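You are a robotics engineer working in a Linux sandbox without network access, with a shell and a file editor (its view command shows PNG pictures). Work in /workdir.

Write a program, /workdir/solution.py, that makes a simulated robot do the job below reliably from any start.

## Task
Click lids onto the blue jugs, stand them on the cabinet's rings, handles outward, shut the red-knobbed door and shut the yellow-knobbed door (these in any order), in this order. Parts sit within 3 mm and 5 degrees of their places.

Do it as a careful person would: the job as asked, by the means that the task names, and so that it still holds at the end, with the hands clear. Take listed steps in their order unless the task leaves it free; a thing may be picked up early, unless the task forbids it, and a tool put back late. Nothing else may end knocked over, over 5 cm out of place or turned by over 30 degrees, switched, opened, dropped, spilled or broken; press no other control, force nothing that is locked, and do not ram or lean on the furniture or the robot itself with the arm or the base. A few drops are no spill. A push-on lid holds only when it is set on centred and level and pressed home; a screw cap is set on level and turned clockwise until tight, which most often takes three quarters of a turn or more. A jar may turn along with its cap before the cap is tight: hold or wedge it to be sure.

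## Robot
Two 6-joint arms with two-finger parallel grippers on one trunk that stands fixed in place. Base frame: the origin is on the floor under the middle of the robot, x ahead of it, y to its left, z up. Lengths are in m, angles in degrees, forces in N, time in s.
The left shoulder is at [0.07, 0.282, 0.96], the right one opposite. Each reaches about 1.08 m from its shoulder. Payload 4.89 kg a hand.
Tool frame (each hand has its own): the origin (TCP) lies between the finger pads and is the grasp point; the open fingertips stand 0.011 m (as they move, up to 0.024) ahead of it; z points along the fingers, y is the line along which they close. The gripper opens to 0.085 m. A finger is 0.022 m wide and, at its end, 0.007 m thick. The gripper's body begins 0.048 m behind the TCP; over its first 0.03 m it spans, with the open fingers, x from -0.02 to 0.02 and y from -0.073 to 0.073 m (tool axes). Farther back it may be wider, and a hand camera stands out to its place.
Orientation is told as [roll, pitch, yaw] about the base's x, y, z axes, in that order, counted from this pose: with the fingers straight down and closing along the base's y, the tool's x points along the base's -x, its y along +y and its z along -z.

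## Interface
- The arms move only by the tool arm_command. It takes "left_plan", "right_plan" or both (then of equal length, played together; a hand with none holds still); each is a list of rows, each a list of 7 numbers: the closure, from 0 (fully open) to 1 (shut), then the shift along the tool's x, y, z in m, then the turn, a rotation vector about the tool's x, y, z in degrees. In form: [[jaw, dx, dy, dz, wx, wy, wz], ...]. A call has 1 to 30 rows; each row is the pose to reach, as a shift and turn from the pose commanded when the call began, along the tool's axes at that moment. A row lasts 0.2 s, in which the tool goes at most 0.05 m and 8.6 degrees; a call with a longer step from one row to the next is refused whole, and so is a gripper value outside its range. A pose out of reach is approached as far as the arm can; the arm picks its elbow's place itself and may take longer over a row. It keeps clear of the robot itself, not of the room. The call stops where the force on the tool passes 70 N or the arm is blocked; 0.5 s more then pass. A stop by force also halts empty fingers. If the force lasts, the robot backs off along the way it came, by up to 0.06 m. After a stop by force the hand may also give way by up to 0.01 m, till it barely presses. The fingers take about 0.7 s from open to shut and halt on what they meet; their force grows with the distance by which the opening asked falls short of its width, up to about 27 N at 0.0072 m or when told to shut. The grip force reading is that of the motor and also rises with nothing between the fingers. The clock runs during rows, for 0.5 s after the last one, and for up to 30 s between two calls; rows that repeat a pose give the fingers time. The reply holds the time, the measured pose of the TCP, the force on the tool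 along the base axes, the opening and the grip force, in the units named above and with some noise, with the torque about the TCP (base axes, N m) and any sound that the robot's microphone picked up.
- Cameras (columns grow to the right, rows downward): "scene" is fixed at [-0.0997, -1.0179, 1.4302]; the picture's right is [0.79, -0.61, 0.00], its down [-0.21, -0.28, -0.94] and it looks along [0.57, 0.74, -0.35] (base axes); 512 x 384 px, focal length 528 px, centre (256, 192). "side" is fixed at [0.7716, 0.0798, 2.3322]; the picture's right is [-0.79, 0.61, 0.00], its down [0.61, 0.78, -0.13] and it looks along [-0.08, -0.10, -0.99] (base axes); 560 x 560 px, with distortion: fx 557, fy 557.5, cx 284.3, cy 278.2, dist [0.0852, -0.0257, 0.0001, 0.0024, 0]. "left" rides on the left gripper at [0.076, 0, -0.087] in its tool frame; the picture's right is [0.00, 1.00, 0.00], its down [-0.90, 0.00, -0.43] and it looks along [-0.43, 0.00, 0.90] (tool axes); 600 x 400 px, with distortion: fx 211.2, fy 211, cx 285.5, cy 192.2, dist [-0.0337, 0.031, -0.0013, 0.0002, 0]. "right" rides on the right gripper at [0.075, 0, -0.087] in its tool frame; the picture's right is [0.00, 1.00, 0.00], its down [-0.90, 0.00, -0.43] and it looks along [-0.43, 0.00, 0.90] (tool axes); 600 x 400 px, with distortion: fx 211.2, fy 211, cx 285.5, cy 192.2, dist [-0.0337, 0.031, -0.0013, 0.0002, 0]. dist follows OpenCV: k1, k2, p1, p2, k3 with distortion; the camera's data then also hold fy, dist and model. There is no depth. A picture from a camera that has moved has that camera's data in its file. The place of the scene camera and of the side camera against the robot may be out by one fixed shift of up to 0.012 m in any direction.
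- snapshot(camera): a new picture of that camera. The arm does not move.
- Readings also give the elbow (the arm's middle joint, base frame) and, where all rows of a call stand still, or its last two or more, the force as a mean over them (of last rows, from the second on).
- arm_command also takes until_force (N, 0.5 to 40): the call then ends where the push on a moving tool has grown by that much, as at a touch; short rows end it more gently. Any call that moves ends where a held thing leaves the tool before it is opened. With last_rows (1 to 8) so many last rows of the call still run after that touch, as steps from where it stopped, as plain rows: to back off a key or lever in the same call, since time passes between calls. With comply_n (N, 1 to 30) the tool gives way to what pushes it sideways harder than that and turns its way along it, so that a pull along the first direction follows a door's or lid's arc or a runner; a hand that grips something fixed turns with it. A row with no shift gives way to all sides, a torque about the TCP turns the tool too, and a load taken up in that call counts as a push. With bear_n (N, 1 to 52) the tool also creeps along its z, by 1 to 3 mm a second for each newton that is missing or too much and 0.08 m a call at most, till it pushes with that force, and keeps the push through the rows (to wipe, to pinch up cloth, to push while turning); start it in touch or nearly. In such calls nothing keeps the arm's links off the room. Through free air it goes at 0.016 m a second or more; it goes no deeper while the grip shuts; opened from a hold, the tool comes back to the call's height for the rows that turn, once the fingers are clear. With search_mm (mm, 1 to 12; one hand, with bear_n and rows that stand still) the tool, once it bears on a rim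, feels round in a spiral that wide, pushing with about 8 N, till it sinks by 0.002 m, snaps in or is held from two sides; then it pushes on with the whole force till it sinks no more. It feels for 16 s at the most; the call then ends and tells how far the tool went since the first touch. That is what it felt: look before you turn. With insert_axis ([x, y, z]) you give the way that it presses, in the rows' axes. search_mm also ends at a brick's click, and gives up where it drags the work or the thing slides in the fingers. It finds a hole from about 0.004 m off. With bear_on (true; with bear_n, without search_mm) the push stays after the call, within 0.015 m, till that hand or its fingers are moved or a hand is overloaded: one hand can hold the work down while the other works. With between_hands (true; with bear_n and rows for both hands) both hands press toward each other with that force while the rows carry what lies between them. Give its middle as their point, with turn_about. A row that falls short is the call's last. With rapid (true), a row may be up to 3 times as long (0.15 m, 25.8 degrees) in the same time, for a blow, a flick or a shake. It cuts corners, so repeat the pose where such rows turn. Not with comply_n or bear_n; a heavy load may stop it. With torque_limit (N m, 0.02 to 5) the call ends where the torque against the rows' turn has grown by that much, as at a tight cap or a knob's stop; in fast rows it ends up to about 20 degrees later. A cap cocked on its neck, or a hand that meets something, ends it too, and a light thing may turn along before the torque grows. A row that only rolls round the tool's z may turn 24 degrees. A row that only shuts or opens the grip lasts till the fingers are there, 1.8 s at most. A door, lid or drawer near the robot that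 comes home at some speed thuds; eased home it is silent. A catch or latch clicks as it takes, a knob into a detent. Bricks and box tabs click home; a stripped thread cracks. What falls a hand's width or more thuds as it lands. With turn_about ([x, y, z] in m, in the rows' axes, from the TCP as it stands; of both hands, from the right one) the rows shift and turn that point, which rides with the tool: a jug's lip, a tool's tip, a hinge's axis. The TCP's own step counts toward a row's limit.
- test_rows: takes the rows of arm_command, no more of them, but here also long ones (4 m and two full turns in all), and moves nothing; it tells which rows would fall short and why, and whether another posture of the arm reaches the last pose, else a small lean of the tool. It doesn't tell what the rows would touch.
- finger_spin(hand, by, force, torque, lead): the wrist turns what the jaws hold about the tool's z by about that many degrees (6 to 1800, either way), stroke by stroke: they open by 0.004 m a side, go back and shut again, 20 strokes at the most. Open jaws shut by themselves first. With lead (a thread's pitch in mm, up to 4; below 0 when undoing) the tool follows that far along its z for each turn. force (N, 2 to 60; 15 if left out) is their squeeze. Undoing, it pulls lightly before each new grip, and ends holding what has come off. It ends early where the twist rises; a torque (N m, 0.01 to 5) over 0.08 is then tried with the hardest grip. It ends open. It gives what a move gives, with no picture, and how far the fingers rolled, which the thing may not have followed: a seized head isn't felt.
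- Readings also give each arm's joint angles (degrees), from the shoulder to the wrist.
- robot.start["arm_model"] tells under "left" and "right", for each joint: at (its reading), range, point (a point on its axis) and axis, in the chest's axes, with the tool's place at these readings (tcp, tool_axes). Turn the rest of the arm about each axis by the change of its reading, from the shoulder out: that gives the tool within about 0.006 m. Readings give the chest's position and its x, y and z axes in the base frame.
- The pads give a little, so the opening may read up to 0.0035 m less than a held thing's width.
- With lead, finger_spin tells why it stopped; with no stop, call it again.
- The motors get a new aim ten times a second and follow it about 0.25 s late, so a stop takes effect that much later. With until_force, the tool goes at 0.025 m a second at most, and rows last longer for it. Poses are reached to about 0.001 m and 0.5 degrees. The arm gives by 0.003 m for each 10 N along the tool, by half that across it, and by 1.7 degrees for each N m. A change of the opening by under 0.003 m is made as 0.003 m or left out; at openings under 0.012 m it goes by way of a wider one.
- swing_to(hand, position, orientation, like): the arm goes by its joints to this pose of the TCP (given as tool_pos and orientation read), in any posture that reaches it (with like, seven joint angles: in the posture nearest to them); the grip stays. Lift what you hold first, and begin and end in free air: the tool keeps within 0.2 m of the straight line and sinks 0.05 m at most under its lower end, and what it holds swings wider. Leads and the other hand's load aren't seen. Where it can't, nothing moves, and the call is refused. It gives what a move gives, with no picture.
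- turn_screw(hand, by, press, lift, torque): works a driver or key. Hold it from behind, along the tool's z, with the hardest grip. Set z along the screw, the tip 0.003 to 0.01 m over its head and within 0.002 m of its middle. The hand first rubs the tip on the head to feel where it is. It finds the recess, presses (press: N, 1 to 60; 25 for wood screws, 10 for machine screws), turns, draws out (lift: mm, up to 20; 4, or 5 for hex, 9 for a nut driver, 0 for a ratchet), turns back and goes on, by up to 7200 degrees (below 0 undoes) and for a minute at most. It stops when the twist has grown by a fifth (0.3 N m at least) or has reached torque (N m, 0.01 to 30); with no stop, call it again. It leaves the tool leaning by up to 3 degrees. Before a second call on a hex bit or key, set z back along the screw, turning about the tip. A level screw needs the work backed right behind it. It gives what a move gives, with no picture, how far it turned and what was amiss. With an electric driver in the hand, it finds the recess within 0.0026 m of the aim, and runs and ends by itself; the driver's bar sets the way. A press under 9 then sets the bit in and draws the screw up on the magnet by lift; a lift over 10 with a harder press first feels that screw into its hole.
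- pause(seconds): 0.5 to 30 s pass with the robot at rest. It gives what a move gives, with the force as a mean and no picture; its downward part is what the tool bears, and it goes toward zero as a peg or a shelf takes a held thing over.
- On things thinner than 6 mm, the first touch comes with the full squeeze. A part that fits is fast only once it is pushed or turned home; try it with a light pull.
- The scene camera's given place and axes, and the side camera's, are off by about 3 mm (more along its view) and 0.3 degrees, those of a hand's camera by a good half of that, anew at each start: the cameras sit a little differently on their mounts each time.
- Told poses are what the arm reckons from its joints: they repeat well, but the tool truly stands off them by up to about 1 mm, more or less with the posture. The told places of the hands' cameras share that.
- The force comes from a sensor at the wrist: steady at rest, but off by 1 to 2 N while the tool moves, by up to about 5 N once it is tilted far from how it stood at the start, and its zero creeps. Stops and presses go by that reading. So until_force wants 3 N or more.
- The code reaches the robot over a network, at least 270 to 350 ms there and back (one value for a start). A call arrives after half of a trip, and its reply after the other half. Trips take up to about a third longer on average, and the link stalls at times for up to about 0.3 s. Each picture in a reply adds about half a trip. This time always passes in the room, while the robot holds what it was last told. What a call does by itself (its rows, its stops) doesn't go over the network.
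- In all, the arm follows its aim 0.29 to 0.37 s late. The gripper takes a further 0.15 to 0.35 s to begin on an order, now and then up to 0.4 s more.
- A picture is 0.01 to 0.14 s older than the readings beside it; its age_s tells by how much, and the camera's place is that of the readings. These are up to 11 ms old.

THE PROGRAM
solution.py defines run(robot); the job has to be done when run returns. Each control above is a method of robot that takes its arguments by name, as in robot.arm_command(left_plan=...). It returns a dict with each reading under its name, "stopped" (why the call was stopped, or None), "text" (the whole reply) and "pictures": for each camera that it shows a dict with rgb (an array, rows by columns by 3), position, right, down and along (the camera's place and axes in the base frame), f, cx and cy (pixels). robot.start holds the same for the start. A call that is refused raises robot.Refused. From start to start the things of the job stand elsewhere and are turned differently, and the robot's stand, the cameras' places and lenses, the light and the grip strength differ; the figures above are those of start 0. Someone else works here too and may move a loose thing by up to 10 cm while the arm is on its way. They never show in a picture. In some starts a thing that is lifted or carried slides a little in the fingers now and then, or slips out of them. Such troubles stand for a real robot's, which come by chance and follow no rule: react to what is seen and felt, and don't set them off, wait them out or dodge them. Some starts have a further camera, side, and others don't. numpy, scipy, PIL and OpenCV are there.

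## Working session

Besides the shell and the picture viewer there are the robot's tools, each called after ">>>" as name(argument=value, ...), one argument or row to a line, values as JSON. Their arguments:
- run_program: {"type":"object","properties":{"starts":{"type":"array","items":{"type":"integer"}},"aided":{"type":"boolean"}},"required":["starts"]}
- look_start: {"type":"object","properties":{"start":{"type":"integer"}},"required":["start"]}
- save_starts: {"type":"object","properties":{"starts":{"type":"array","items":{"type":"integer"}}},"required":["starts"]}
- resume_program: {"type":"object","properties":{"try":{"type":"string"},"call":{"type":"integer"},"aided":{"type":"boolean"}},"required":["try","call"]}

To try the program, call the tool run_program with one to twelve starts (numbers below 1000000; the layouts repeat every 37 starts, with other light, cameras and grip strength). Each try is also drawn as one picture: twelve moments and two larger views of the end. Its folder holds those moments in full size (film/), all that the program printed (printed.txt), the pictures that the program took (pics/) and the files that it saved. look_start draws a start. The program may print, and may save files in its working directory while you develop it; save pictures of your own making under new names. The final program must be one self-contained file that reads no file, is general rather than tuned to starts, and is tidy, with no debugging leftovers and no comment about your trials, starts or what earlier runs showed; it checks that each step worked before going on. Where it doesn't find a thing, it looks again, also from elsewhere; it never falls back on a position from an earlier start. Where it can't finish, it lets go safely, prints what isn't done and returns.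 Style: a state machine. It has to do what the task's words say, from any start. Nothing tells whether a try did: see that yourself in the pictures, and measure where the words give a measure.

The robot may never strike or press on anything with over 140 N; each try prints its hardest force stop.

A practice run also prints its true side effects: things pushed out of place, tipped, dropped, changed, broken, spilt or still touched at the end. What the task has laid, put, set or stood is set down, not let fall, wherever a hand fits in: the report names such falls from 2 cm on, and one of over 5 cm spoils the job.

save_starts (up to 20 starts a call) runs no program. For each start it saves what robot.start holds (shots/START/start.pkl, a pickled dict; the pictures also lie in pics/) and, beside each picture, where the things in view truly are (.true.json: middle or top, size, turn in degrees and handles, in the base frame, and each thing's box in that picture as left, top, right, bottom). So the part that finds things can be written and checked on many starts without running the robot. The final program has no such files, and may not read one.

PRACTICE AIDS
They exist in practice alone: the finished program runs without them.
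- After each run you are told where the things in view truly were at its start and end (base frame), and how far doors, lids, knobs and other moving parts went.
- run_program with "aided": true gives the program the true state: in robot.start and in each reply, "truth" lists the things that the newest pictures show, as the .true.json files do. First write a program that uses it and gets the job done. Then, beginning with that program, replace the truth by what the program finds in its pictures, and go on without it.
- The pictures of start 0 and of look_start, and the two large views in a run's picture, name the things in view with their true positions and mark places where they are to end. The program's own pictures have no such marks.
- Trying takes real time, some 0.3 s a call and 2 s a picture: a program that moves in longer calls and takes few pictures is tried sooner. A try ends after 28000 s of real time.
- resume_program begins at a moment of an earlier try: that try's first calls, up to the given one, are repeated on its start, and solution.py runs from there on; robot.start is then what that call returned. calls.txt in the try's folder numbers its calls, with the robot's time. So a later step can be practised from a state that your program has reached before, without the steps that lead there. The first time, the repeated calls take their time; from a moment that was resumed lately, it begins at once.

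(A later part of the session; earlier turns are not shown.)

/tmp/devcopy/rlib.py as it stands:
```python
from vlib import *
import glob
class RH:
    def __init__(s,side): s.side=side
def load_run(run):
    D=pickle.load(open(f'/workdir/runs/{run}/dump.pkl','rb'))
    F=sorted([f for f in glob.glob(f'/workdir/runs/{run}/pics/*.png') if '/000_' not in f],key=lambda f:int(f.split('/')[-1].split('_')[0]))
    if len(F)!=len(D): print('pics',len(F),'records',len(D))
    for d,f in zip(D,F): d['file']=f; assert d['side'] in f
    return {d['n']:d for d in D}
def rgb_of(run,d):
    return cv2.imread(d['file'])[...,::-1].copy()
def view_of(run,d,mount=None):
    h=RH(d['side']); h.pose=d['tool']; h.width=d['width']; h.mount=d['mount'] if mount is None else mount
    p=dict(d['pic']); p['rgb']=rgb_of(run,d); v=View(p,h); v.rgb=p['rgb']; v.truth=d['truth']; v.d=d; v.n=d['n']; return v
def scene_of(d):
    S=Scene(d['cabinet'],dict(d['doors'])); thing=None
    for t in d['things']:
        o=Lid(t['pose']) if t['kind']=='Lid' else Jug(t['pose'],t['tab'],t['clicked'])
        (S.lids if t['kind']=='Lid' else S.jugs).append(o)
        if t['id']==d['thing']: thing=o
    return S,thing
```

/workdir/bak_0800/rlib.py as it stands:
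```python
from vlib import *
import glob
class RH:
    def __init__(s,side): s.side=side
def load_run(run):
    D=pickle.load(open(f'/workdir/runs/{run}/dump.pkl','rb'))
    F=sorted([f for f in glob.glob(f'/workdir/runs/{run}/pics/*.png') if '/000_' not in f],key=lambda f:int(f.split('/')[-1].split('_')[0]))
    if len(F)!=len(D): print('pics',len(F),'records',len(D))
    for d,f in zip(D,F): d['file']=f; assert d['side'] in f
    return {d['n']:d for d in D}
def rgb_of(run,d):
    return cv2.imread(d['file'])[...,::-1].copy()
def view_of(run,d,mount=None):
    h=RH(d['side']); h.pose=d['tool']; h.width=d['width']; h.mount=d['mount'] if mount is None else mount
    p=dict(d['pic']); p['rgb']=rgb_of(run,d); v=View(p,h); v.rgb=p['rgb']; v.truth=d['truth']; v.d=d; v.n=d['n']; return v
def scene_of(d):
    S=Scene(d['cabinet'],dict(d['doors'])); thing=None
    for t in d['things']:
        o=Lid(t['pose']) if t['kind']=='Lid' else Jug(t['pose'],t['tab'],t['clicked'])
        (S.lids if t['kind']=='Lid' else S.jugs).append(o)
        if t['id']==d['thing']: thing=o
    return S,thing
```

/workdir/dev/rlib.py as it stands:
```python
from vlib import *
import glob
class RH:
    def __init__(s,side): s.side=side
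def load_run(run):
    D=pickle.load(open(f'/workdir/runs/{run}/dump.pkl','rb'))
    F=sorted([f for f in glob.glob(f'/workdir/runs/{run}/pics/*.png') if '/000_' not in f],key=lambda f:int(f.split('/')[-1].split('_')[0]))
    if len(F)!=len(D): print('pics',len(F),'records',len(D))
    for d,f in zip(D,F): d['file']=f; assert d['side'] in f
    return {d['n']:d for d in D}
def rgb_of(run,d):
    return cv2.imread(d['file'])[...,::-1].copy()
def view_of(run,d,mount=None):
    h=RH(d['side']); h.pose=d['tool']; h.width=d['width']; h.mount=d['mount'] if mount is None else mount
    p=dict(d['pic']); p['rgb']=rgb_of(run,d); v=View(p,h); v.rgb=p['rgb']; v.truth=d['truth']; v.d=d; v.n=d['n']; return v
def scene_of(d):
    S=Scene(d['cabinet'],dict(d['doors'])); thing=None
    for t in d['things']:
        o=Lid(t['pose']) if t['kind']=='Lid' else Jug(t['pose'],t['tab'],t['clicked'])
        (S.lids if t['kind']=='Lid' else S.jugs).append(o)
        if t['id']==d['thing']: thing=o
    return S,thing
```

>>> run_program(
  starts=[185,187,196,201,208,213,214,215,216,218,219,221],
  aided=true,
)

```text
start 185: the program ran to its end; ended at 590 s after 200 calls; force stops 0; side effects: blue jug is still touched; picture: runs/022_start185/film.png
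truly, at the start (base frame, m): small blue jug middle [0.615, 0.367, 0.796], turned -101.0 degrees; small blue jug middle [0.433, 0.279, 0.796], turned -65.0 degrees; small blue jug middle [1.103, -0.334, 0.744], turned 49.0 degrees; blue lid middle [0.574, 0.093, 0.745], turned -75.0 degrees; blue lid middle [0.663, 0.005, 0.745], turned -35.0 degrees; blue lid middle [0.751, -0.083, 0.745], turned 5.0 degrees; red-knobbed door middle [0.526, 0.186, 0.851], turned to 112.0 degrees (shut 0.0, open 120.0); yellow-knobbed door middle [0.843, -0.131, 0.851], turned to 112.0 degrees (shut 0.0, open 120.0); jug cabinet middle [0.8, 0.143, 0.849], turned -45.0 degrees
truly, at the end (base frame, m): small blue jug middle [0.614, 0.367, 0.796], turned -101.0 degrees; small blue jug middle [0.433, 0.28, 0.796], turned -65.0 degrees; small blue jug middle [0.34, 0.413, 0.892], turned 93.0 degrees; blue lid middle [0.611, 0.132, 0.745], turned -74.0 degrees; blue lid middle [0.632, 0.364, 0.873], turned -70.0 degrees; blue lid middle [0.449, 0.288, 0.873], turned 11.0 degrees; red-knobbed door middle [0.526, 0.186, 0.851], turned to 112.0 degrees (shut 0.0, open 120.0); yellow-knobbed door middle [0.843, -0.131, 0.851], turned to 112.0 degrees (shut 0.0, open 120.0); mango sample bottle middle [0.521, 0.33, 0.498], turned -60.0 degrees
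truly, parts that move: red-knobbed door turns from 0 (shut) to 120 (open) degrees: 112 at the start, 112 to 112 on the way, 112 at the end; yellow-knobbed door turns from 0 (shut) to 120 (open) degrees: 112 at the start, 112 to 112 on the way, 112 at the end; left glass door turns from 0 (shut) to 95 (open) degrees: 0 at the start, 0 to 0 on the way, 0 at the end; teal gift box left front ear turns from 90 (shut) to 0 (open) degrees: 0 at the start, 0 to 0 on the way, 0 at the end; teal gift box left outer wall turns from 90 (shut) to 0 (open) degrees: 0 at the start, 0 to 0 on the way, 0 at the end; teal gift box left wall top turns from 90 (shut) to 0 (open) degrees: 0 at the start, 0 to 0 on the way, 0 at the end; teal gift box left inner wall turns from 90 (shut) to 0 (open) degrees: 0 at the start, 0 to 0 on the way, 0 at the end; teal gift box front wall turns from 90 (shut) to 0 (open) degrees: 0 at the start, 0 to 0 on the way, 0 at the end
approach: a lid is not where it was
carry: the right arm fell short of a pose
recover: the left arm has no way out
recover: the left arm has no way out
recover: the left arm has no way out
recover: the left arm has no way out
recover: the left arm has no way out
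recover: the left arm has no way out
recover: the left arm has no way out
recover: the left arm has no way out
the hands are not clear: the left arm has no way out
Not done: 1 of 3 jugs without a lid.
Not done: 3 of 3 jugs not on a ring.
Not done: the red-knobbed door is not shut.
Not done: the yellow-knobbed door is not shut.

start 187: the program ran to its end; ended at 887 s after 353 calls; force stops 0; side effects: none; picture: runs/022_start187/film.png
truly, at the start (base frame, m): small blue jug middle [0.592, 0.366, 0.796], turned 121.0 degrees; small blue jug middle [0.413, 0.25, 0.796], turned 150.0 degrees; small blue jug middle [0.977, -0.262, 0.796], turned -25.0 degrees; blue lid middle [0.542, 0.062, 0.745], turned 128.0 degrees; blue lid middle [0.663, 0.005, 0.745], turned -35.0 degrees; blue lid middle [0.751, -0.083, 0.745], turned 5.0 degrees; red-knobbed door middle [0.526, 0.186, 0.851], turned to 112.0 degrees (shut 0.0, open 120.0); yellow-knobbed door middle [0.843, -0.131, 0.851], turned to 112.0 degrees (shut 0.0, open 120.0)
truly, at the end (base frame, m): small blue jug middle [0.799, 0.141, 0.806], turned -44.0 degrees; small blue jug middle [0.72, 0.221, 0.806], turned -46.0 degrees; small blue jug middle [0.879, 0.062, 0.806], turned -45.0 degrees; blue lid middle [0.811, 0.154, 0.883], turned -35.0 degrees; blue lid middle [0.732, 0.233, 0.883], turned 134.0 degrees; blue lid middle [0.891, 0.075, 0.883], turned 71.0 degrees; red-knobbed door middle [0.675, 0.146, 0.851], turned to 0.0 degrees (shut 0.0, open 120.0); yellow-knobbed door middle [0.804, 0.018, 0.851], turned to -0.0 degrees (shut 0.0, open 120.0)
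truly, parts that move: red-knobbed door turns from 0 (shut) to 120 (open) degrees: 112 at the start, 0 to 112 on the way, 0 at the end; yellow-knobbed door turns from 0 (shut) to 120 (open) degrees: 112 at the start, 0 to 112 on the way, -0 at the end; left glass door turns from 0 (shut) to 95 (open) degrees: 0 at the start, 0 to 0 on the way, 0 at the end; teal gift box left front ear turns from 90 (shut) to 0 (open) degrees: 0 at the start, 0 to 0 on the way, 0 at the end; teal gift box left outer wall turns from 90 (shut) to 0 (open) degrees: 0 at the start, 0 to 0 on the way, 0 at the end; teal gift box left wall top turns from 90 (shut) to 0 (open) degrees: 0 at the start, 0 to 0 on the way, 0 at the end; teal gift box front wall turns from 90 (shut) to 0 (open) degrees: 0 at the start, 0 to 0 on the way, 0 at the end; teal gift box left inner wall turns from 90 (shut) to 0 (open) degrees: 0 at the start, 0 to 0 on the way, 0 at the end
take: a lid is not where it was

start 196: the program ran to its end; ended at 895 s after 358 calls; force stops 0; side effects: none; picture: runs/022_start196/film.png
truly, at the start (base frame, m): small blue jug middle [0.408, 0.456, 0.744], turned -135.0 degrees; small blue jug middle [0.347, 0.156, 0.796], turned 118.0 degrees; small blue jug middle [0.89, -0.326, 0.796], turned -90.0 degrees; blue lid middle [0.523, -0.008, 0.745], turned -48.0 degrees; blue lid middle [0.627, -0.101, 0.745], turned -35.0 degrees; blue lid middle [0.716, -0.189, 0.745], turned 5.0 degrees; red-knobbed door middle [0.491, 0.08, 0.851], turned to 112.0 degrees (shut 0.0, open 120.0); yellow-knobbed door middle [0.808, -0.237, 0.851], turned to 112.0 degrees (shut 0.0, open 120.0); jug cabinet middle [0.765, 0.037, 0.849], turned -45.0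 degrees
truly, at the end (base frame, m): small blue jug middle [0.843, -0.043, 0.806], turned -46.0 degrees; small blue jug middle [0.683, 0.115, 0.806], turned -46.0 degrees; small blue jug middle [0.763, 0.035, 0.806], turned -44.0 degrees; blue lid middle [0.856, -0.031, 0.883], turned -21.0 degrees; blue lid middle [0.696, 0.127, 0.883], turned 166.0 degrees; blue lid middle [0.776, 0.047, 0.883], turned 56.0 degrees; red-knobbed door middle [0.64, 0.04, 0.851], turned to 0.0 degrees (shut 0.0, open 120.0); yellow-knobbed door middle [0.768, -0.088, 0.851], turned to -0.0 degrees (shut 0.0, open 120.0)
truly, parts that move: red-knobbed door turns from 0 (shut) to 120 (open) degrees: 112 at the start, 0 to 112 on the way, 0 at the end; yellow-knobbed door turns from 0 (shut) to 120 (open) degrees: 112 at the start, 0 to 112 on the way, -0 at the end; left glass door turns from 0 (shut) to 95 (open) degrees: 0 at the start, 0 to 0 on the way, 0 at the end; teal gift box right front ear turns from 90 (shut) to 0 (open) degrees: 0 at the start, 0 to 0 on the way, 0 at the end; teal gift box right outer wall turns from 90 (shut) to 0 (open) degrees: 0 at the start, 0 to 0 on the way, 0 at the end; teal gift box right wall top turns from 90 (shut) to 0 (open) degrees: 0 at the start, 0 to 0 on the way, 0 at the end; teal gift box right inner wall turns from 90 (shut) to 0 (open) degrees: 0 at the start, 0 to 0 on the way, 0 at the end; teal gift box front wall turns from 90 (shut) to 0 (open) degrees: 0 at the start, 0 to 0 on the way, 0 at the end

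start 201: the program ran to its end; ended at 867 s after 355 calls; force stops 0; side effects: none; picture: runs/022_start201/film.png
truly, at the start (base frame, m): small blue jug middle [0.836, 0.355, 0.796], turned -13.0 degrees; small blue jug middle [0.742, 0.48, 0.744], turned -171.0 degrees; small blue jug middle [0.799, -0.378, 0.796], turned -107.0 degrees; blue lid middle [0.909, 0.197, 0.745], turned 118.0 degrees; blue lid middle [0.672, -0.065, 0.745], turned -80.0 degrees; blue lid middle [0.672, -0.19, 0.745], turned -40.0 degrees; red-knobbed door middle [0.703, 0.159, 0.851], turned to 112.0 degrees (shut 0.0, open 120.0); yellow-knobbed door middle [0.703, -0.289, 0.851], turned to 112.0 degrees (shut 0.0, open 120.0); jug cabinet middle [0.866, -0.065, 0.849], turned -90.0 degrees
truly, at the end (base frame, m): small blue jug middle [0.864, 0.047, 0.806], turned -89.0 degrees; small blue jug middle [0.864, -0.065, 0.806], turned -90.0 degrees; small blue jug middle [0.865, -0.176, 0.806], turned -91.0 degrees; blue lid middle [0.882, 0.047, 0.883], turned 81.0 degrees; blue lid middle [0.883, -0.177, 0.883], turned -73.0 degrees; blue lid middle [0.882, -0.065, 0.883], turned -20.0 degrees; red-knobbed door middle [0.781, 0.026, 0.851], turned to 0.0 degrees (shut 0.0, open 120.0); yellow-knobbed door middle [0.781, -0.156, 0.851], turned to -0.0 degrees (shut 0.0, open 120.0)
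truly, parts that move: red-knobbed door turns from 0 (shut) to 120 (open) degrees: 112 at the start, 0 to 112 on the way, 0 at the end; yellow-knobbed door turns from 0 (shut) to 120 (open) degrees: 112 at the start, 0 to 112 on the way, -0 at the end; left glass door turns from 0 (shut) to 95 (open) degrees: 0 at the start, 0 to 0 on the way, 0 at the end; teal gift box front wall turns from 90 (shut) to 0 (open) degrees: 0 at the start, 0 to 0 on the way, 0 at the end; teal gift box right front ear turns from 90 (shut) to 0 (open) degrees: 0 at the start, 0 to 0 on the way, 0 at the end; teal gift box left front ear turns from 90 (shut) to 0 (open) degrees: 0 at the start, 0 to 0 on the way, 0 at the end; teal gift box right outer wall turns from 90 (shut) to 0 (open) degrees: 0 at the start, 0 to 0 on the way, 0 at the end; kitchen scale tare button slides from 0 (shut) to 2 (open) mm: -0 at the start, -0 to -0 on the way, -0 at the end

start 208: the program ran to its end; ended at 910 s after 361 calls; force stops 0; side effects: none; picture: runs/022_start208/film.png
truly, at the start (base frame, m): small blue jug middle [0.813, 0.477, 0.744], turned -170.0 degrees; small blue jug middle [0.684, 0.363, 0.796], turned 175.0 degrees; small blue jug middle [0.704, -0.413, 0.796], turned 86.0 degrees; blue lid middle [0.672, 0.06, 0.745], turned -120.0 degrees; blue lid middle [0.672, -0.065, 0.745], turned -80.0 degrees; blue lid middle [0.672, -0.19, 0.745], turned -40.0 degrees; red-knobbed door middle [0.703, 0.159, 0.851], turned to 112.0 degrees (shut 0.0, open 120.0); yellow-knobbed door middle [0.703, -0.289, 0.851], turned to 112.0 degrees (shut 0.0, open 120.0)
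truly, at the end (base frame, m): small blue jug middle [0.864, 0.046, 0.806], turned -91.0 degrees; small blue jug middle [0.865, -0.177, 0.806], turned -90.0 degrees; small blue jug middle [0.865, -0.065, 0.806], turned -91.0 degrees; blue lid middle [0.883, -0.178, 0.883], turned -41.0 degrees; blue lid middle [0.883, -0.065, 0.883], turned 93.0 degrees; blue lid middle [0.882, 0.046, 0.883], turned 0.0 degrees; red-knobbed door middle [0.781, 0.025, 0.851], turned to 0.0 degrees (shut 0.0, open 120.0); yellow-knobbed door middle [0.781, -0.156, 0.851], turned to -0.0 degrees (shut 0.0, open 120.0)
truly, parts that move: red-knobbed door turns from 0 (shut) to 120 (open) degrees: 112 at the start, 0 to 112 on the way, 0 at the end; yellow-knobbed door turns from 0 (shut) to 120 (open) degrees: 112 at the start, 0 to 112 on the way, -0 at the end; left glass door turns from 0 (shut) to 95 (open) degrees: 0 at the start, 0 to 0 on the way, 0 at the end; teal gift box front wall turns from 90 (shut) to 0 (open) degrees: 0 at the start, 0 to 0 on the way, 0 at the end; teal gift box left front ear turns from 90 (shut) to 0 (open) degrees: 0 at the start, 0 to 0 on the way, 0 at the end; teal gift box right front ear turns from 90 (shut) to 0 (open) degrees: 0 at the start, 0 to 0 on the way, 0 at the end; teal gift box left outer wall turns from 90 (shut) to 0 (open) degrees: 0 at the start, 0 to 0 on the way, 0 at the end; teal gift box left wall top turns from 90 (shut) to 0 (open) degrees: 0 at the start, 0 to 0 on the way, 0 at the end

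start 213: the program ran to its end; ended at 984 s after 386 calls; force stops 0; side effects: none; picture: runs/022_start213/film.png
truly, at the start (base frame, m): small blue jug middle [0.48, 0.501, 0.745], turned -153.0 degrees; small blue jug middle [0.368, 0.124, 0.796], turned 134.0 degrees; small blue jug middle [0.932, -0.316, 0.796], turned -104.0 degrees; blue lid middle [0.539, -0.013, 0.745], turned -75.0 degrees; blue lid middle [0.627, -0.101, 0.745], turned -35.0 degrees; blue lid middle [0.738, -0.189, 0.745], turned 43.0 degrees; red-knobbed door middle [0.491, 0.079, 0.851], turned to 112.0 degrees (shut 0.0, open 120.0); yellow-knobbed door middle [0.808, -0.237, 0.851], turned to 112.0 degrees (shut 0.0, open 120.0); plastic cup middle [0.764, 0.382, 0.76], turned -55.0 degrees; jug cabinet middle [0.765, 0.036, 0.849], turned -45.0 degrees; bottle cap middle [0.983, 0.219, 0.918], turned -45.0 degrees; tumbler middle [0.891, 0.311, 0.756], turned -135.0 degrees; tumbler middle [0.813, 0.488, 0.756], turned -135.0 degrees; cordial bottle middle [0.983, 0.219, 0.816], turned -45.0 degrees
truly, at the end (base frame, m): small blue jug middle [0.684, 0.114, 0.806], turned -45.0 degrees; small blue jug middle [0.763, 0.035, 0.806], turned -46.0 degrees; small blue jug middle [0.843, -0.043, 0.806], turned -45.0 degrees; blue lid middle [0.776, 0.048, 0.883], turned 90.0 degrees; blue lid middle [0.697, 0.127, 0.883], turned 150.0 degrees; blue lid middle [0.856, -0.031, 0.883], turned 108.0 degrees; red-knobbed door middle [0.64, 0.04, 0.851], turned to 0.0 degrees (shut 0.0, open 120.0); yellow-knobbed door middle [0.768, -0.088, 0.851], turned to -0.0 degrees (shut 0.0, open 120.0)
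truly, parts that move: red-knobbed door turns from 0 (shut) to 120 (open) degrees: 112 at the start, 0 to 112 on the way, 0 at the end; yellow-knobbed door turns from 0 (shut) to 120 (open) degrees: 112 at the start, 0 to 112 on the way, -0 at the end; left glass door turns from 0 (shut) to 95 (open) degrees: 0 at the start, 0 to 0 on the way, 0 at the end; teal gift box left front ear turns from 90 (shut) to 0 (open) degrees: 0 at the start, 0 to 0 on the way, 0 at the end; teal gift box left outer wall turns from 90 (shut) to 0 (open) degrees: 0 at the start, 0 to 0 on the way, 0 at the end; teal gift box left wall top turns from 90 (shut) to 0 (open) degrees: 0 at the start, 0 to 0 on the way, 0 at the end; teal gift box left inner wall turns from 90 (shut) to 0 (open) degrees: 0 at the start, 0 to 0 on the way, 0 at the end; teal gift box front wall turns from 90 (shut) to 0 (open) degrees: 0 at the start, 0 to 0 on the way, 0 at the end
take: a lid is not where it was

start 214: the program ran to its end; ended at 810 s after 333 calls; force stops 0; side effects: none; picture: runs/022_start214/film.png
truly, at the start (base frame, m): small blue jug middle [0.602, 0.258, 0.796], turned 57.0 degrees; small blue jug middle [0.345, 0.208, 0.796], turned -45.0 degrees; small blue jug middle [0.901, -0.303, 0.796], turned -161.0 degrees; blue lid middle [0.549, 0.018, 0.745], turned 129.0 degrees; blue lid middle [0.611, -0.136, 0.745], turned 20.0 degrees; blue lid middle [0.692, -0.23, 0.745], turned 44.0 degrees; red-knobbed door middle [0.491, 0.08, 0.851], turned to 112.0 degrees (shut 0.0, open 120.0); yellow-knobbed door middle [0.808, -0.237, 0.851], turned to 112.0 degrees (shut 0.0, open 120.0); jug cabinet middle [0.765, 0.037, 0.849], turned -45.0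 degrees
truly, at the end (base frame, m): small blue jug middle [0.764, 0.036, 0.806], turned -45.0 degrees; small blue jug middle [0.684, 0.115, 0.806], turned -45.0 degrees; small blue jug middle [0.844, -0.043, 0.806], turned -46.0 degrees; blue lid middle [0.697, 0.127, 0.883], turned 131.0 degrees; blue lid middle [0.777, 0.048, 0.883], turned -72.0 degrees; blue lid middle [0.856, -0.031, 0.883], turned 165.0 degrees; red-knobbed door middle [0.64, 0.04, 0.851], turned to 0.0 degrees (shut 0.0, open 120.0); yellow-knobbed door middle [0.768, -0.088, 0.851], turned to -0.0 degrees (shut 0.0, open 120.0)
truly, parts that move: red-knobbed door turns from 0 (shut) to 120 (open) degrees: 112 at the start, 0 to 112 on the way, 0 at the end; yellow-knobbed door turns from 0 (shut) to 120 (open) degrees: 112 at the start, 0 to 112 on the way, -0 at the end; left glass door turns from 0 (shut) to 95 (open) degrees: 0 at the start, 0 to 0 on the way, 0 at the end; teal gift box right front ear turns from 90 (shut) to 0 (open) degrees: 0 at the start, 0 to 0 on the way, 0 at the end; teal gift box right outer wall turns from 90 (shut) to 0 (open) degrees: 0 at the start, 0 to 0 on the way, 0 at the end; teal gift box right wall top turns from 90 (shut) to 0 (open) degrees: 0 at the start, 0 to 0 on the way, 0 at the end; teal gift box right inner wall turns from 90 (shut) to 0 (open) degrees: 0 at the start, 0 to 0 on the way, 0 at the end; teal gift box front wall turns from 90 (shut) to 0 (open) degrees: 0 at the start, 0 to 0 on the way, 0 at the end

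start 215: the program ran to its end; ended at 764 s after 310 calls; force stops 0; side effects: none; picture: runs/022_start215/film.png
truly, at the start (base frame, m): small blue jug middle [0.525, 0.184, 0.796], turned -135.0 degrees; small blue jug middle [0.368, 0.14, 0.796], turned -128.0 degrees; small blue jug middle [0.914, -0.459, 0.796], turned -40.0 degrees; blue lid middle [0.539, -0.083, 0.745], turned -75.0 degrees; blue lid middle [0.634, -0.159, 0.745], turned -49.0 degrees; blue lid middle [0.716, -0.26, 0.745], turned 5.0 degrees; red-knobbed door middle [0.491, 0.009, 0.851], turned to 112.0 degrees (shut 0.0, open 120.0); yellow-knobbed door middle [0.808, -0.308, 0.851], turned to 112.0 degrees (shut 0.0, open 120.0); jug cabinet middle [0.765, -0.034, 0.849], turned -45.0 degrees; plastic cup middle [0.764, 0.311, 0.76], turned -55.0 degrees
truly, at the end (base frame, m): small blue jug middle [0.763, -0.036, 0.806], turned -45.0 degrees; small blue jug middle [0.684, 0.044, 0.806], turned -46.0 degrees; small blue jug middle [0.844, -0.113, 0.806], turned -45.0 degrees; blue lid middle [0.697, 0.056, 0.883], turned 12.0 degrees; blue lid middle [0.776, -0.024, 0.883], turned 39.0 degrees; blue lid middle [0.856, -0.101, 0.883], turned 5.0 degrees; red-knobbed door middle [0.64, -0.031, 0.851], turned to 0.0 degrees (shut 0.0, open 120.0); yellow-knobbed door middle [0.768, -0.159, 0.851], turned to -0.0 degrees (shut 0.0, open 120.0)
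truly, parts that move: red-knobbed door turns from 0 (shut) to 120 (open) degrees: 112 at the start, 0 to 112 on the way, 0 at the end; yellow-knobbed door turns from 0 (shut) to 120 (open) degrees: 112 at the start, 0 to 112 on the way, -0 at the end; left glass door turns from 0 (shut) to 95 (open) degrees: 0 at the start, 0 to 0 on the way, 0 at the end; teal gift box left front ear turns from 90 (shut) to 0 (open) degrees: 0 at the start, 0 to 0 on the way, 0 at the end; teal gift box left outer wall turns from 90 (shut) to 0 (open) degrees: 0 at the start, 0 to 0 on the way, 0 at the end; teal gift box left wall top turns from 90 (shut) to 0 (open) degrees: 0 at the start, 0 to 0 on the way, 0 at the end; teal gift box left inner wall turns from 90 (shut) to 0 (open) degrees: 0 at the start, 0 to 0 on the way, 0 at the end; teal gift box front wall turns from 90 (shut) to 0 (open) degrees: 0 at the start, 0 to 0 on the way, 0 at the end

start 216: the program ran to its end; ended at 820 s after 341 calls; force stops 0; side effects: none; picture: runs/022_start216/film.png
truly, at the start (base frame, m): small blue jug middle [0.522, 0.435, 0.796], turned 36.0 degrees; small blue jug middle [0.414, 0.251, 0.796], turned 92.0 degrees; small blue jug middle [1.044, -0.184, 0.796], turned 166.0 degrees; blue lid middle [0.574, 0.093, 0.745], turned -75.0 degrees; blue lid middle [0.663, 0.005, 0.745], turned -35.0 degrees; blue lid middle [0.751, -0.083, 0.745], turned 5.0 degrees; red-knobbed door middle [0.526, 0.186, 0.851], turned to 112.0 degrees (shut 0.0, open 120.0); yellow-knobbed door middle [0.843, -0.131, 0.851], turned to 112.0 degrees (shut 0.0, open 120.0); jug cabinet middle [0.8, 0.142, 0.849], turned -45.0 degrees; plastic cup middle [0.799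, 0.488, 0.76], turned -55.0 degrees; bottle cap middle [1.018, 0.325, 0.918], turned -45.0 degrees
truly, at the end (base frame, m): small blue jug middle [0.798, 0.141, 0.806], turned -46.0 degrees; small blue jug middle [0.719, 0.221, 0.806], turned -47.0 degrees; small blue jug middle [0.879, 0.063, 0.806], turned -47.0 degrees; blue lid middle [0.732, 0.233, 0.883], turned 152.0 degrees; blue lid middle [0.892, 0.075, 0.883], turned 69.0 degrees; blue lid middle [0.811, 0.154, 0.883], turned -70.0 degrees; red-knobbed door middle [0.675, 0.146, 0.851], turned to 0.0 degrees (shut 0.0, open 120.0); yellow-knobbed door middle [0.804, 0.018, 0.851], turned to -0.0 degrees (shut 0.0, open 120.0)
truly, parts that move: red-knobbed door turns from 0 (shut) to 120 (open) degrees: 112 at the start, 0 to 112 on the way, 0 at the end; yellow-knobbed door turns from 0 (shut) to 120 (open) degrees: 112 at the start, 0 to 112 on the way, -0 at the end; left glass door turns from 0 (shut) to 95 (open) degrees: 0 at the start, 0 to 0 on the way, 0 at the end; teal gift box left front ear turns from 90 (shut) to 0 (open) degrees: 0 at the start, 0 to 0 on the way, 0 at the end; teal gift box left outer wall turns from 90 (shut) to 0 (open) degrees: 0 at the start, 0 to 0 on the way, 0 at the end; teal gift box left wall top turns from 90 (shut) to 0 (open) degrees: 0 at the start, 0 to 0 on the way, 0 at the end; teal gift box left inner wall turns from 90 (shut) to 0 (open) degrees: 0 at the start, 0 to 0 on the way, 0 at the end; teal gift box front wall turns from 90 (shut) to 0 (open) degrees: 0 at the start, 0 to 0 on the way, 0 at the end

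start 218: the program ran to its end; ended at 738 s after 304 calls; force stops 0; side effects: none; picture: runs/022_start218/film.png
truly, at the start (base frame, m): small blue jug middle [0.58, 0.319, 0.796], turned -65.0 degrees; small blue jug middle [0.433, 0.208, 0.796], turned -65.0 degrees; small blue jug middle [0.956, -0.22, 0.796], turned -54.0 degrees; blue lid middle [0.574, 0.023, 0.745], turned -75.0 degrees; blue lid middle [0.663, -0.066, 0.745], turned -35.0 degrees; blue lid middle [0.751, -0.154, 0.745], turned 5.0 degrees; red-knobbed door middle [0.526, 0.115, 0.851], turned to 112.0 degrees (shut 0.0, open 120.0); yellow-knobbed door middle [0.843, -0.202, 0.851], turned to 112.0 degrees (shut 0.0, open 120.0); jug cabinet middle [0.8, 0.072, 0.849], turned -45.0 degrees
truly, at the end (base frame, m): small blue jug middle [0.719, 0.15, 0.806], turned -46.0 degrees; small blue jug middle [0.878, -0.008, 0.806], turned -46.0 degrees; small blue jug middle [0.799, 0.071, 0.806], turned -45.0 degrees; blue lid middle [0.891, 0.004, 0.883], turned -51.0 degrees; blue lid middle [0.732, 0.162, 0.883], turned -10.0 degrees; blue lid middle [0.811, 0.084, 0.883], turned 140.0 degrees; red-knobbed door middle [0.675, 0.075, 0.851], turned to 0.0 degrees (shut 0.0, open 120.0); yellow-knobbed door middle [0.804, -0.053, 0.851], turned to -0.0 degrees (shut 0.0, open 120.0)
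truly, parts that move: red-knobbed door turns from 0 (shut) to 120 (open) degrees: 112 at the start, 0 to 112 on the way, 0 at the end; yellow-knobbed door turns from 0 (shut) to 120 (open) degrees: 112 at the start, 0 to 112 on the way, -0 at the end; left glass door turns from 0 (shut) to 95 (open) degrees: 0 at the start, 0 to 0 on the way, 0 at the end; teal gift box left front ear turns from 90 (shut) to 0 (open) degrees: 0 at the start, 0 to 0 on the way, 0 at the end; teal gift box left outer wall turns from 90 (shut) to 0 (open) degrees: 0 at the start, 0 to 0 on the way, 0 at the end; teal gift box left wall top turns from 90 (shut) to 0 (open) degrees: 0 at the start, 0 to 0 on the way, 0 at the end; teal gift box left inner wall turns from 90 (shut) to 0 (open) degrees: 0 at the start, 0 to 0 on the way, 0 at the end; teal gift box front wall turns from 90 (shut) to 0 (open) degrees: 0 at the start, 0 to 0 on the way, 0 at the end

start 219: the program ran to its end; ended at 901 s after 364 calls; force stops 0; side effects: none; picture: runs/022_start219/film.png
truly, at the start (base frame, m): small blue jug middle [0.889, 0.208, 0.796], turned -58.0 degrees; small blue jug middle [0.778, 0.481, 0.744], turned 163.0 degrees; small blue jug middle [0.796, -0.417, 0.796], turned 152.0 degrees; blue lid middle [0.672, 0.06, 0.745], turned -120.0 degrees; blue lid middle [0.672, -0.065, 0.745], turned -80.0 degrees; blue lid middle [0.635, -0.196, 0.745], turned 100.0 degrees; red-knobbed door middle [0.703, 0.159, 0.851], turned to 112.0 degrees (shut 0.0, open 120.0); yellow-knobbed door middle [0.703, -0.289, 0.851], turned to 112.0 degrees (shut 0.0, open 120.0)
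truly, at the end (base frame, m): small blue jug middle [0.864, -0.066, 0.806], turned -89.0 degrees; small blue jug middle [0.865, 0.048, 0.806], turned -91.0 degrees; small blue jug middle [0.866, -0.177, 0.806], turned -90.0 degrees; blue lid middle [0.883, 0.047, 0.883], turned 20.0 degrees; blue lid middle [0.882, -0.065, 0.883], turned -121.0 degrees; blue lid middle [0.884, -0.177, 0.883], turned -132.0 degrees; red-knobbed door middle [0.781, 0.025, 0.851], turned to 0.0 degrees (shut 0.0, open 120.0); yellow-knobbed door middle [0.781, -0.156, 0.851], turned to -0.0 degrees (shut 0.0, open 120.0)
truly, parts that move: red-knobbed door turns from 0 (shut) to 120 (open) degrees: 112 at the start, 0 to 112 on the way, 0 at the end; yellow-knobbed door turns from 0 (shut) to 120 (open) degrees: 112 at the start, 0 to 112 on the way, -0 at the end; left glass door turns from 0 (shut) to 95 (open) degrees: 0 at the start, 0 to 0 on the way, 0 at the end; teal gift box right front ear turns from 90 (shut) to 0 (open) degrees: 0 at the start, 0 to 0 on the way, 0 at the end; teal gift box right outer wall turns from 90 (shut) to 0 (open) degrees: 0 at the start, 0 to 0 on the way, 0 at the end; teal gift box right inner wall turns from 90 (shut) to 0 (open) degrees: 0 at the start, 0 to 0 on the way, 0 at the end; teal gift box front wall turns from 90 (shut) to 0 (open) degrees: 0 at the start, 0 to 0 on the way, 0 at the end; kitchen scale tare button slides from 0 (shut) to 2 (open) mm: -0 at the start, -0 to -0 on the way, -0 at the end

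start 221: the program ran to its end; ended at 820 s after 334 calls; force stops 0; side effects: none; picture: runs/022_start221/film.png
truly, at the start (base frame, m): small blue jug middle [0.481, 0.19, 0.796], turned 156.0 degrees; small blue jug middle [0.348, 0.072, 0.796], turned 174.0 degrees; small blue jug middle [0.954, -0.365, 0.796], turned -36.0 degrees; blue lid middle [0.559, -0.136, 0.745], turned -30.0 degrees; blue lid middle [0.672, -0.191, 0.745], turned 128.0 degrees; blue lid middle [0.772, -0.278, 0.745], turned 55.0 degrees; red-knobbed door middle [0.526, -0.026, 0.851], turned to 112.0 degrees (shut 0.0, open 120.0); yellow-knobbed door middle [0.843, -0.343, 0.851], turned to 112.0 degrees (shut 0.0, open 120.0); jug cabinet middle [0.8, -0.069, 0.849], turned -45.0 degrees; pine board middle [0.739, -0.131, 0.722], turned -45.0 degrees
truly, at the end (base frame, m): small blue jug middle [0.719, 0.009, 0.806], turned -46.0 degrees; small blue jug middle [0.879, -0.15, 0.806], turned -45.0 degrees; small blue jug middle [0.799, -0.071, 0.806], turned -47.0 degrees; blue lid middle [0.892, -0.137, 0.883], turned 111.0 degrees; blue lid middle [0.732, 0.021, 0.883], turned -72.0 degrees; blue lid middle [0.812, -0.058, 0.883], turned 120.0 degrees; red-knobbed door middle [0.675, -0.066, 0.851], turned to 0.0 degrees (shut 0.0, open 120.0); yellow-knobbed door middle [0.804, -0.194, 0.851], turned to -0.0 degrees (shut 0.0, open 120.0)
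truly, parts that move: red-knobbed door turns from 0 (shut) to 120 (open) degrees: 112 at the start, 0 to 112 on the way, 0 at the end; yellow-knobbed door turns from 0 (shut) to 120 (open) degrees: 112 at the start, 0 to 112 on the way, -0 at the end; left glass door turns from 0 (shut) to 95 (open) degrees: 0 at the start, 0 to 0 on the way, 0 at the end; teal gift box left front ear turns from 90 (shut) to 0 (open) degrees: 0 at the start, 0 to 0 on the way, 0 at the end; teal gift box left outer wall turns from 90 (shut) to 0 (open) degrees: 0 at the start, 0 to 0 on the way, 0 at the end; teal gift box left wall top turns from 90 (shut) to 0 (open) degrees: 0 at the start, 0 to 0 on the way, 0 at the end; teal gift box left inner wall turns from 90 (shut) to 0 (open) degrees: 0 at the start, 0 to 0 on the way, 0 at the end; teal gift box front wall turns from 90 (shut) to 0 (open) degrees: 0 at the start, 0 to 0 on the way, 0 at the end
```

```bash
cd /workdir/dev; tail -n 50 /workdir/runs/022_start185/log.txt | cut -c1-250; tail -n 22 /workdir/runs/022_start185/calls.txt | cut -c1-250; python3 summ.py 022 2>&1 | cut -c1-250
```

```text
    feel left 2.3
    locate #150 Jug n1 sup 0.67/0.68 cnt 205 moved [-0.2  0.  -0.2] 1.9deg err [ 0.9 -1.2  3.2] [ 1.  -1.9  2.6] dyaw 1 tilt 86/86
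    held #153 Jug sup 0.51 cnt 136 w 0.0089 Fz -0.7 moved [-1.5 -0.9  0.6] 0.9deg err [ 0.9 -1.5  3.2] [ 0.1 -2.5  3.2] dyaw 3 tilt 86/87
 carry #153 t=478 real=892 
TROUBLE carry the right arm fell short of a pose
 recover #159 t=501 real=910 
TROUBLE recover the left arm has no way out
 recover #164 t=517 real=926 
    feel left 2.1
TROUBLE recover the left arm has no way out
 recover #168 t=534 real=940 
TROUBLE recover the left arm has no way out
 recover #172 t=548 real=950 
    feel left 32.3
    feel left 82.2
    feel left 132.2
    feel left 182.2
TROUBLE recover the left arm has no way out
 recover #177 t=558 real=958 
    feel left 221.3
    feel left 271.3
    feel left 321.3
    feel left 370.7
TROUBLE recover the left arm has no way out
 recover #182 t=567 real=965 
    feel left 420.7
    feel left 470.7
    feel left 519.9
    feel left 569.9
TROUBLE recover the left arm has no way out
 recover #186 t=572 real=970 
    feel left 619.8
    feel left 669.8
    feel left 718.8
    feel left 769.0
    feel left 50.1
    feel left 71.9
TROUBLE recover the left arm has no way out
 recover #192 t=580 real=976 
    feel left 819.0
    feel left 869.0
    feel left 919.0
    feel left 969.0
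TROUBLE recover the left arm has no way out
 finish #196 t=585 real=980 
    feel left 1019.0
    feel left 1069.0
    feel left 1119.0
    feel left 1169.0
END {'move': 4, 'trouble': 10, 'seat': 1} real=985
179 561.0 s arm_command
180 562.2 s arm_command
181 563.4 s arm_command
182 566.6 s arm_command
183 568.4 s arm_command
184 569.5 s arm_command
185 570.8 s arm_command
186 572.0 s arm_command
187 573.7 s arm_command
188 574.8 s arm_command
189 576.1 s arm_command
190 577.2 s arm_command
191 578.4 s arm_command
192 579.6 s arm_command
193 581.3 s arm_command
194 582.5 s arm_command
195 583.6 s arm_command
196 584.9 s arm_command
197 586.5 s arm_command
198 587.8 s arm_command
199 588.9 s arm_command
200 590.1 s arm_command
022_start185 END {'move': 4, 'trouble': 10, 'seat': 1} real=985 pecks 2 minsup [0.08, 0.51] slips 0 way out | recover: the left arm has no way out | recover: the left arm has no way out | the hands are not clear: the left arm has no way out | Not don
022_start187 END {'move': 9, 'trouble': 1, 'seat': 1, 'slide': 1} real=1077 pecks 3 minsup [0.05, 0.41] slips 3 take: a lid is not where it was | 
    final [-0.1  0.1] 1deg [0.6 0.8] -1deg [0.1 0.8] 0deg
022_start196 END {'move': 10, 'seat': 1, 'slide': 1} real=1077 pecks 1 minsup [0.46, 0.5] slips 2 
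    final [ 0.2 -0.1] -1deg [-0.3 -0.8] -1deg [-0.3 -0.8] 1deg
022_start201 END {'move': 10, 'seat': 1, 'slide': 1} real=1034 pecks 0 minsup [0.57, 0.58] slips 0 
    final [-0.1 -0.5] 1deg [-0.3 -0.4] 0deg [-1.4  0.5] -1deg
022_start208 END {'move': 10, 'seat': 1, 'slide': 1} real=1073 pecks 0 minsup [0.51, 0.53] slips 0 
    final [ 1.6 -0.5] -1deg [-0.8  0.6] 0deg [0.1 0.5] -1deg
022_start213 END {'move': 11, 'seat': 1, 'trouble': 1, 'slide': 1} real=1192 pecks 1 minsup [0.12, 0.51] slips 0 take: a lid is not where it was | 
    final [ 0.2 -0.3] 0deg [-0.2 -0.3] -1deg [-1.3  1.1] 0deg
022_start214 END {'move': 9, 'seat': 1, 'slide': 0} real=914 pecks 1 minsup [0.49, 0.51] slips 0 
    final [0.  0.6] 0deg [ 0.1 -0.1] 0deg [0.2 1.3] -1deg
022_start215 END {'move': 8, 'seat': 1, 'slide': 0} real=871 pecks 2 minsup [0.47, 0.48] slips 1 
    final [ 0.  -0.8] 0deg [ 0.4 -0.1] -1deg [-0.8  2. ] 0deg
022_start216 END {'move': 10, 'seat': 1, 'slide': 0} real=889 pecks 0 minsup [0.53, 0.54] slips 0 
    final [-0.2 -0.7] -1deg [0.2 0. ] -2deg [0.  1.5] -2deg
022_start218 END {'move': 8, 'seat': 1, 'slide': 1} real=856 pecks 0 minsup [0.54, 0.57] slips 1 
    final [ 0.2 -0.3] -1deg [-0.6  0.4] -1deg [-0.2  0.4] 0deg
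022_start219 END {'move': 10, 'seat': 1, 'slide': 1} real=1068 pecks 0 minsup [0.54, 0.54] slips 0 
    final [ 0.4 -0.5] 1deg [-0.4  0.5] -1deg [-0.8  1.6] 0deg
022_start221 END {'move': 9, 'seat': 1, 'slide': 1} real=911 pecks 0 minsup [0.51, 0.53] slips 0 
    final [ 0.9 -1. ] -1deg [0.5 0.4] 0deg [ 0.8 -0.3] -1deg
```

View /workdir/runs/022_start185/film.png

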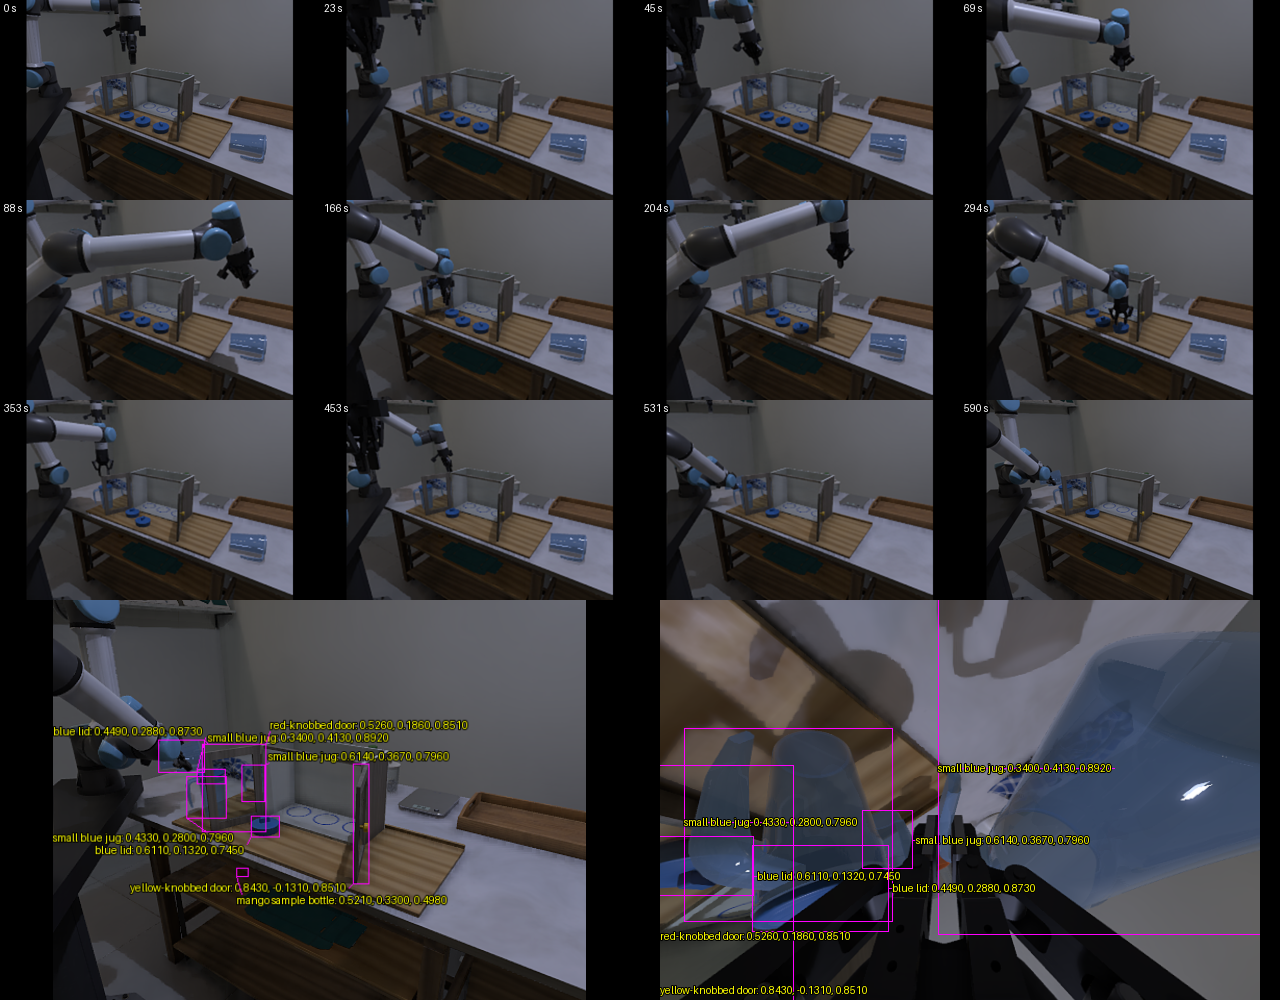

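```bash
cd /workdir/dev; grep -n "APPROACH" /workdir/runs/022_start185/log.txt; sed -n 150,180p /workdir/runs/022_start185/calls.txt; ls /workdir/runs/022_start185/ /workdir/runs/022_start185/film; cat exp8.py; cat q19.py
```

```text
22:APPROACH #43 t=125 real=419 right Lid tab 0>0 (-0.13,-0.12)>(-0.35,-0.07)  c6.6
45:APPROACH #73 t=246 real=670 right Lid tab 0>0 (0.13,-0.12)>(-0.35,-0.07)  c7.1
64:APPROACH #107 t=344 real=765 left Lid tab 15>15 (-0.00,-0.12)>(-0.27,0.12)  c6.1
83:APPROACH #140 t=426 real=866 right Jug flat 39>41 (0.48,-0.04)>(-0.59,-0.06) lie c8.3
150 474.1 s snapshot
151 476.1 s arm_command
152 478.1 s arm_command
153 478.4 s snapshot
154 484.6 s arm_command
155 490.0 s arm_command
156 495.4 s arm_command
157 498.8 s arm_command
158 499.9 s arm_command
159 501.1 s arm_command
160 504.4 s arm_command
161 507.6 s arm_command
162 510.8 s arm_command
163 514.0 s arm_command
164 517.2 s arm_command
165 524.9 s arm_command
166 528.1 s arm_command
167 531.3 s arm_command
168 534.5 s arm_command
169 538.4 s arm_command
170 541.6 s arm_command
171 544.8 s arm_command
172 547.9 s arm_command
173 550.8 s arm_command
174 552.0 s arm_command
175 553.1 s arm_command
176 554.3 s arm_command
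177 557.5 s arm_command
178 559.9 s arm_command
179 561.0 s arm_command
180 562.2 s arm_command
/workdir/runs/022_start185/:
calls.txt
dump.pkl
film
film.png
log.txt
pics
printed.txt
solution.py

/workdir/runs/022_start185/film:
00_0s.png
01_23s.png
02_45s.png
03_69s.png
04_88s.png
05_166s.png
06_204s.png
07_294s.png
08_353s.png
09_453s.png
10_531s.png
11_590s.png


import pickle
def fk(model, chest, q):
    T = np.eye(4)
    for at, p, a, v in zip(model['at'], model['point'], model['axis'], q):
        T = T @ shift(*p) @ turn(unit(np.array(a)), v - at) @ shift(*-np.array(p))
    P = shift(*model['tcp']); P[:3, :3] = np.transpose(model['tool_axes'])
    return chest @ T @ P
def run(robot):
    readings = dict(robot.start)
    chest = shift(*readings['chest position']); chest[:3, :3] = np.transpose(readings['chest axes'])
    H = [Hand(robot, s, readings, chest) for s in ('left', 'right')]
    out = []
    for h in H:
        model = robot.start['arm_model'][h.side]; q0 = np.array(model['at'], float)
        for swing in range(-110, 1, 10):
          for extra in (0, 25):
            qa = np.array([swing, -10, 0, 100 + extra, 90 + extra, 90, 0], float)
            qs = [q0 + (qa - q0) * t for t in np.linspace(0, 1, 11)[1:]]
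            qs += [np.array([swing, l, 0, min(90 - l + extra, 160), 90 + min(extra, 70 + l), 90, 0], float) for l in np.linspace(-13, -58, 19)]
            poses = np.array([fk(model, chest, q) for q in qs])
            steps = inverse(h.pose) @ poses
            turns = Rotation.from_matrix(steps[:, :3, :3]).as_rotvec(degrees=True)
            try:
                t = robot.test_rows(**{h.side + '_plan': np.c_[np.ones(len(steps)), steps[:, :3, 3], turns].tolist()})['text']
            except robot.Refused as e: t = 'REF ' + str(e)
            out.append((h.side, swing, extra, np.array(qs), poses, t))
    pickle.dump(out, open('out.pkl', 'wb'))
from offplan import *
import re,pickle
np.set_printoptions(precision=3, suppress=True, linewidth=200)
S,P=setup(0)
for run in ('021_start0','021_start135'):
  for side,swing,extra,qs,poses,t in pickle.load(open('/workdir/runs/%s/out.pkl'%run,'rb')):
    K=P.hands[side=='right'].kinematics
    m=re.search(r'row (\d+)',t)
    ang,ok,c=K.solve(poses)
    if not m: 
        if run[-1]=='0' and not extra: print(side,swing,extra,'free; last elbow end',c[-1,1]); 
        continue
    k=int(m.group(1))-1
    print(run[-3:],side,swing,extra,'row',k,'lift %.0f'%qs[k][1],ok[k],'elbow end',c[k,1],'before',c[k-1,1],re.search(r'\(row \d+: ([^;]*)',t).group(1) if '(row' in t else t[:200])
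```

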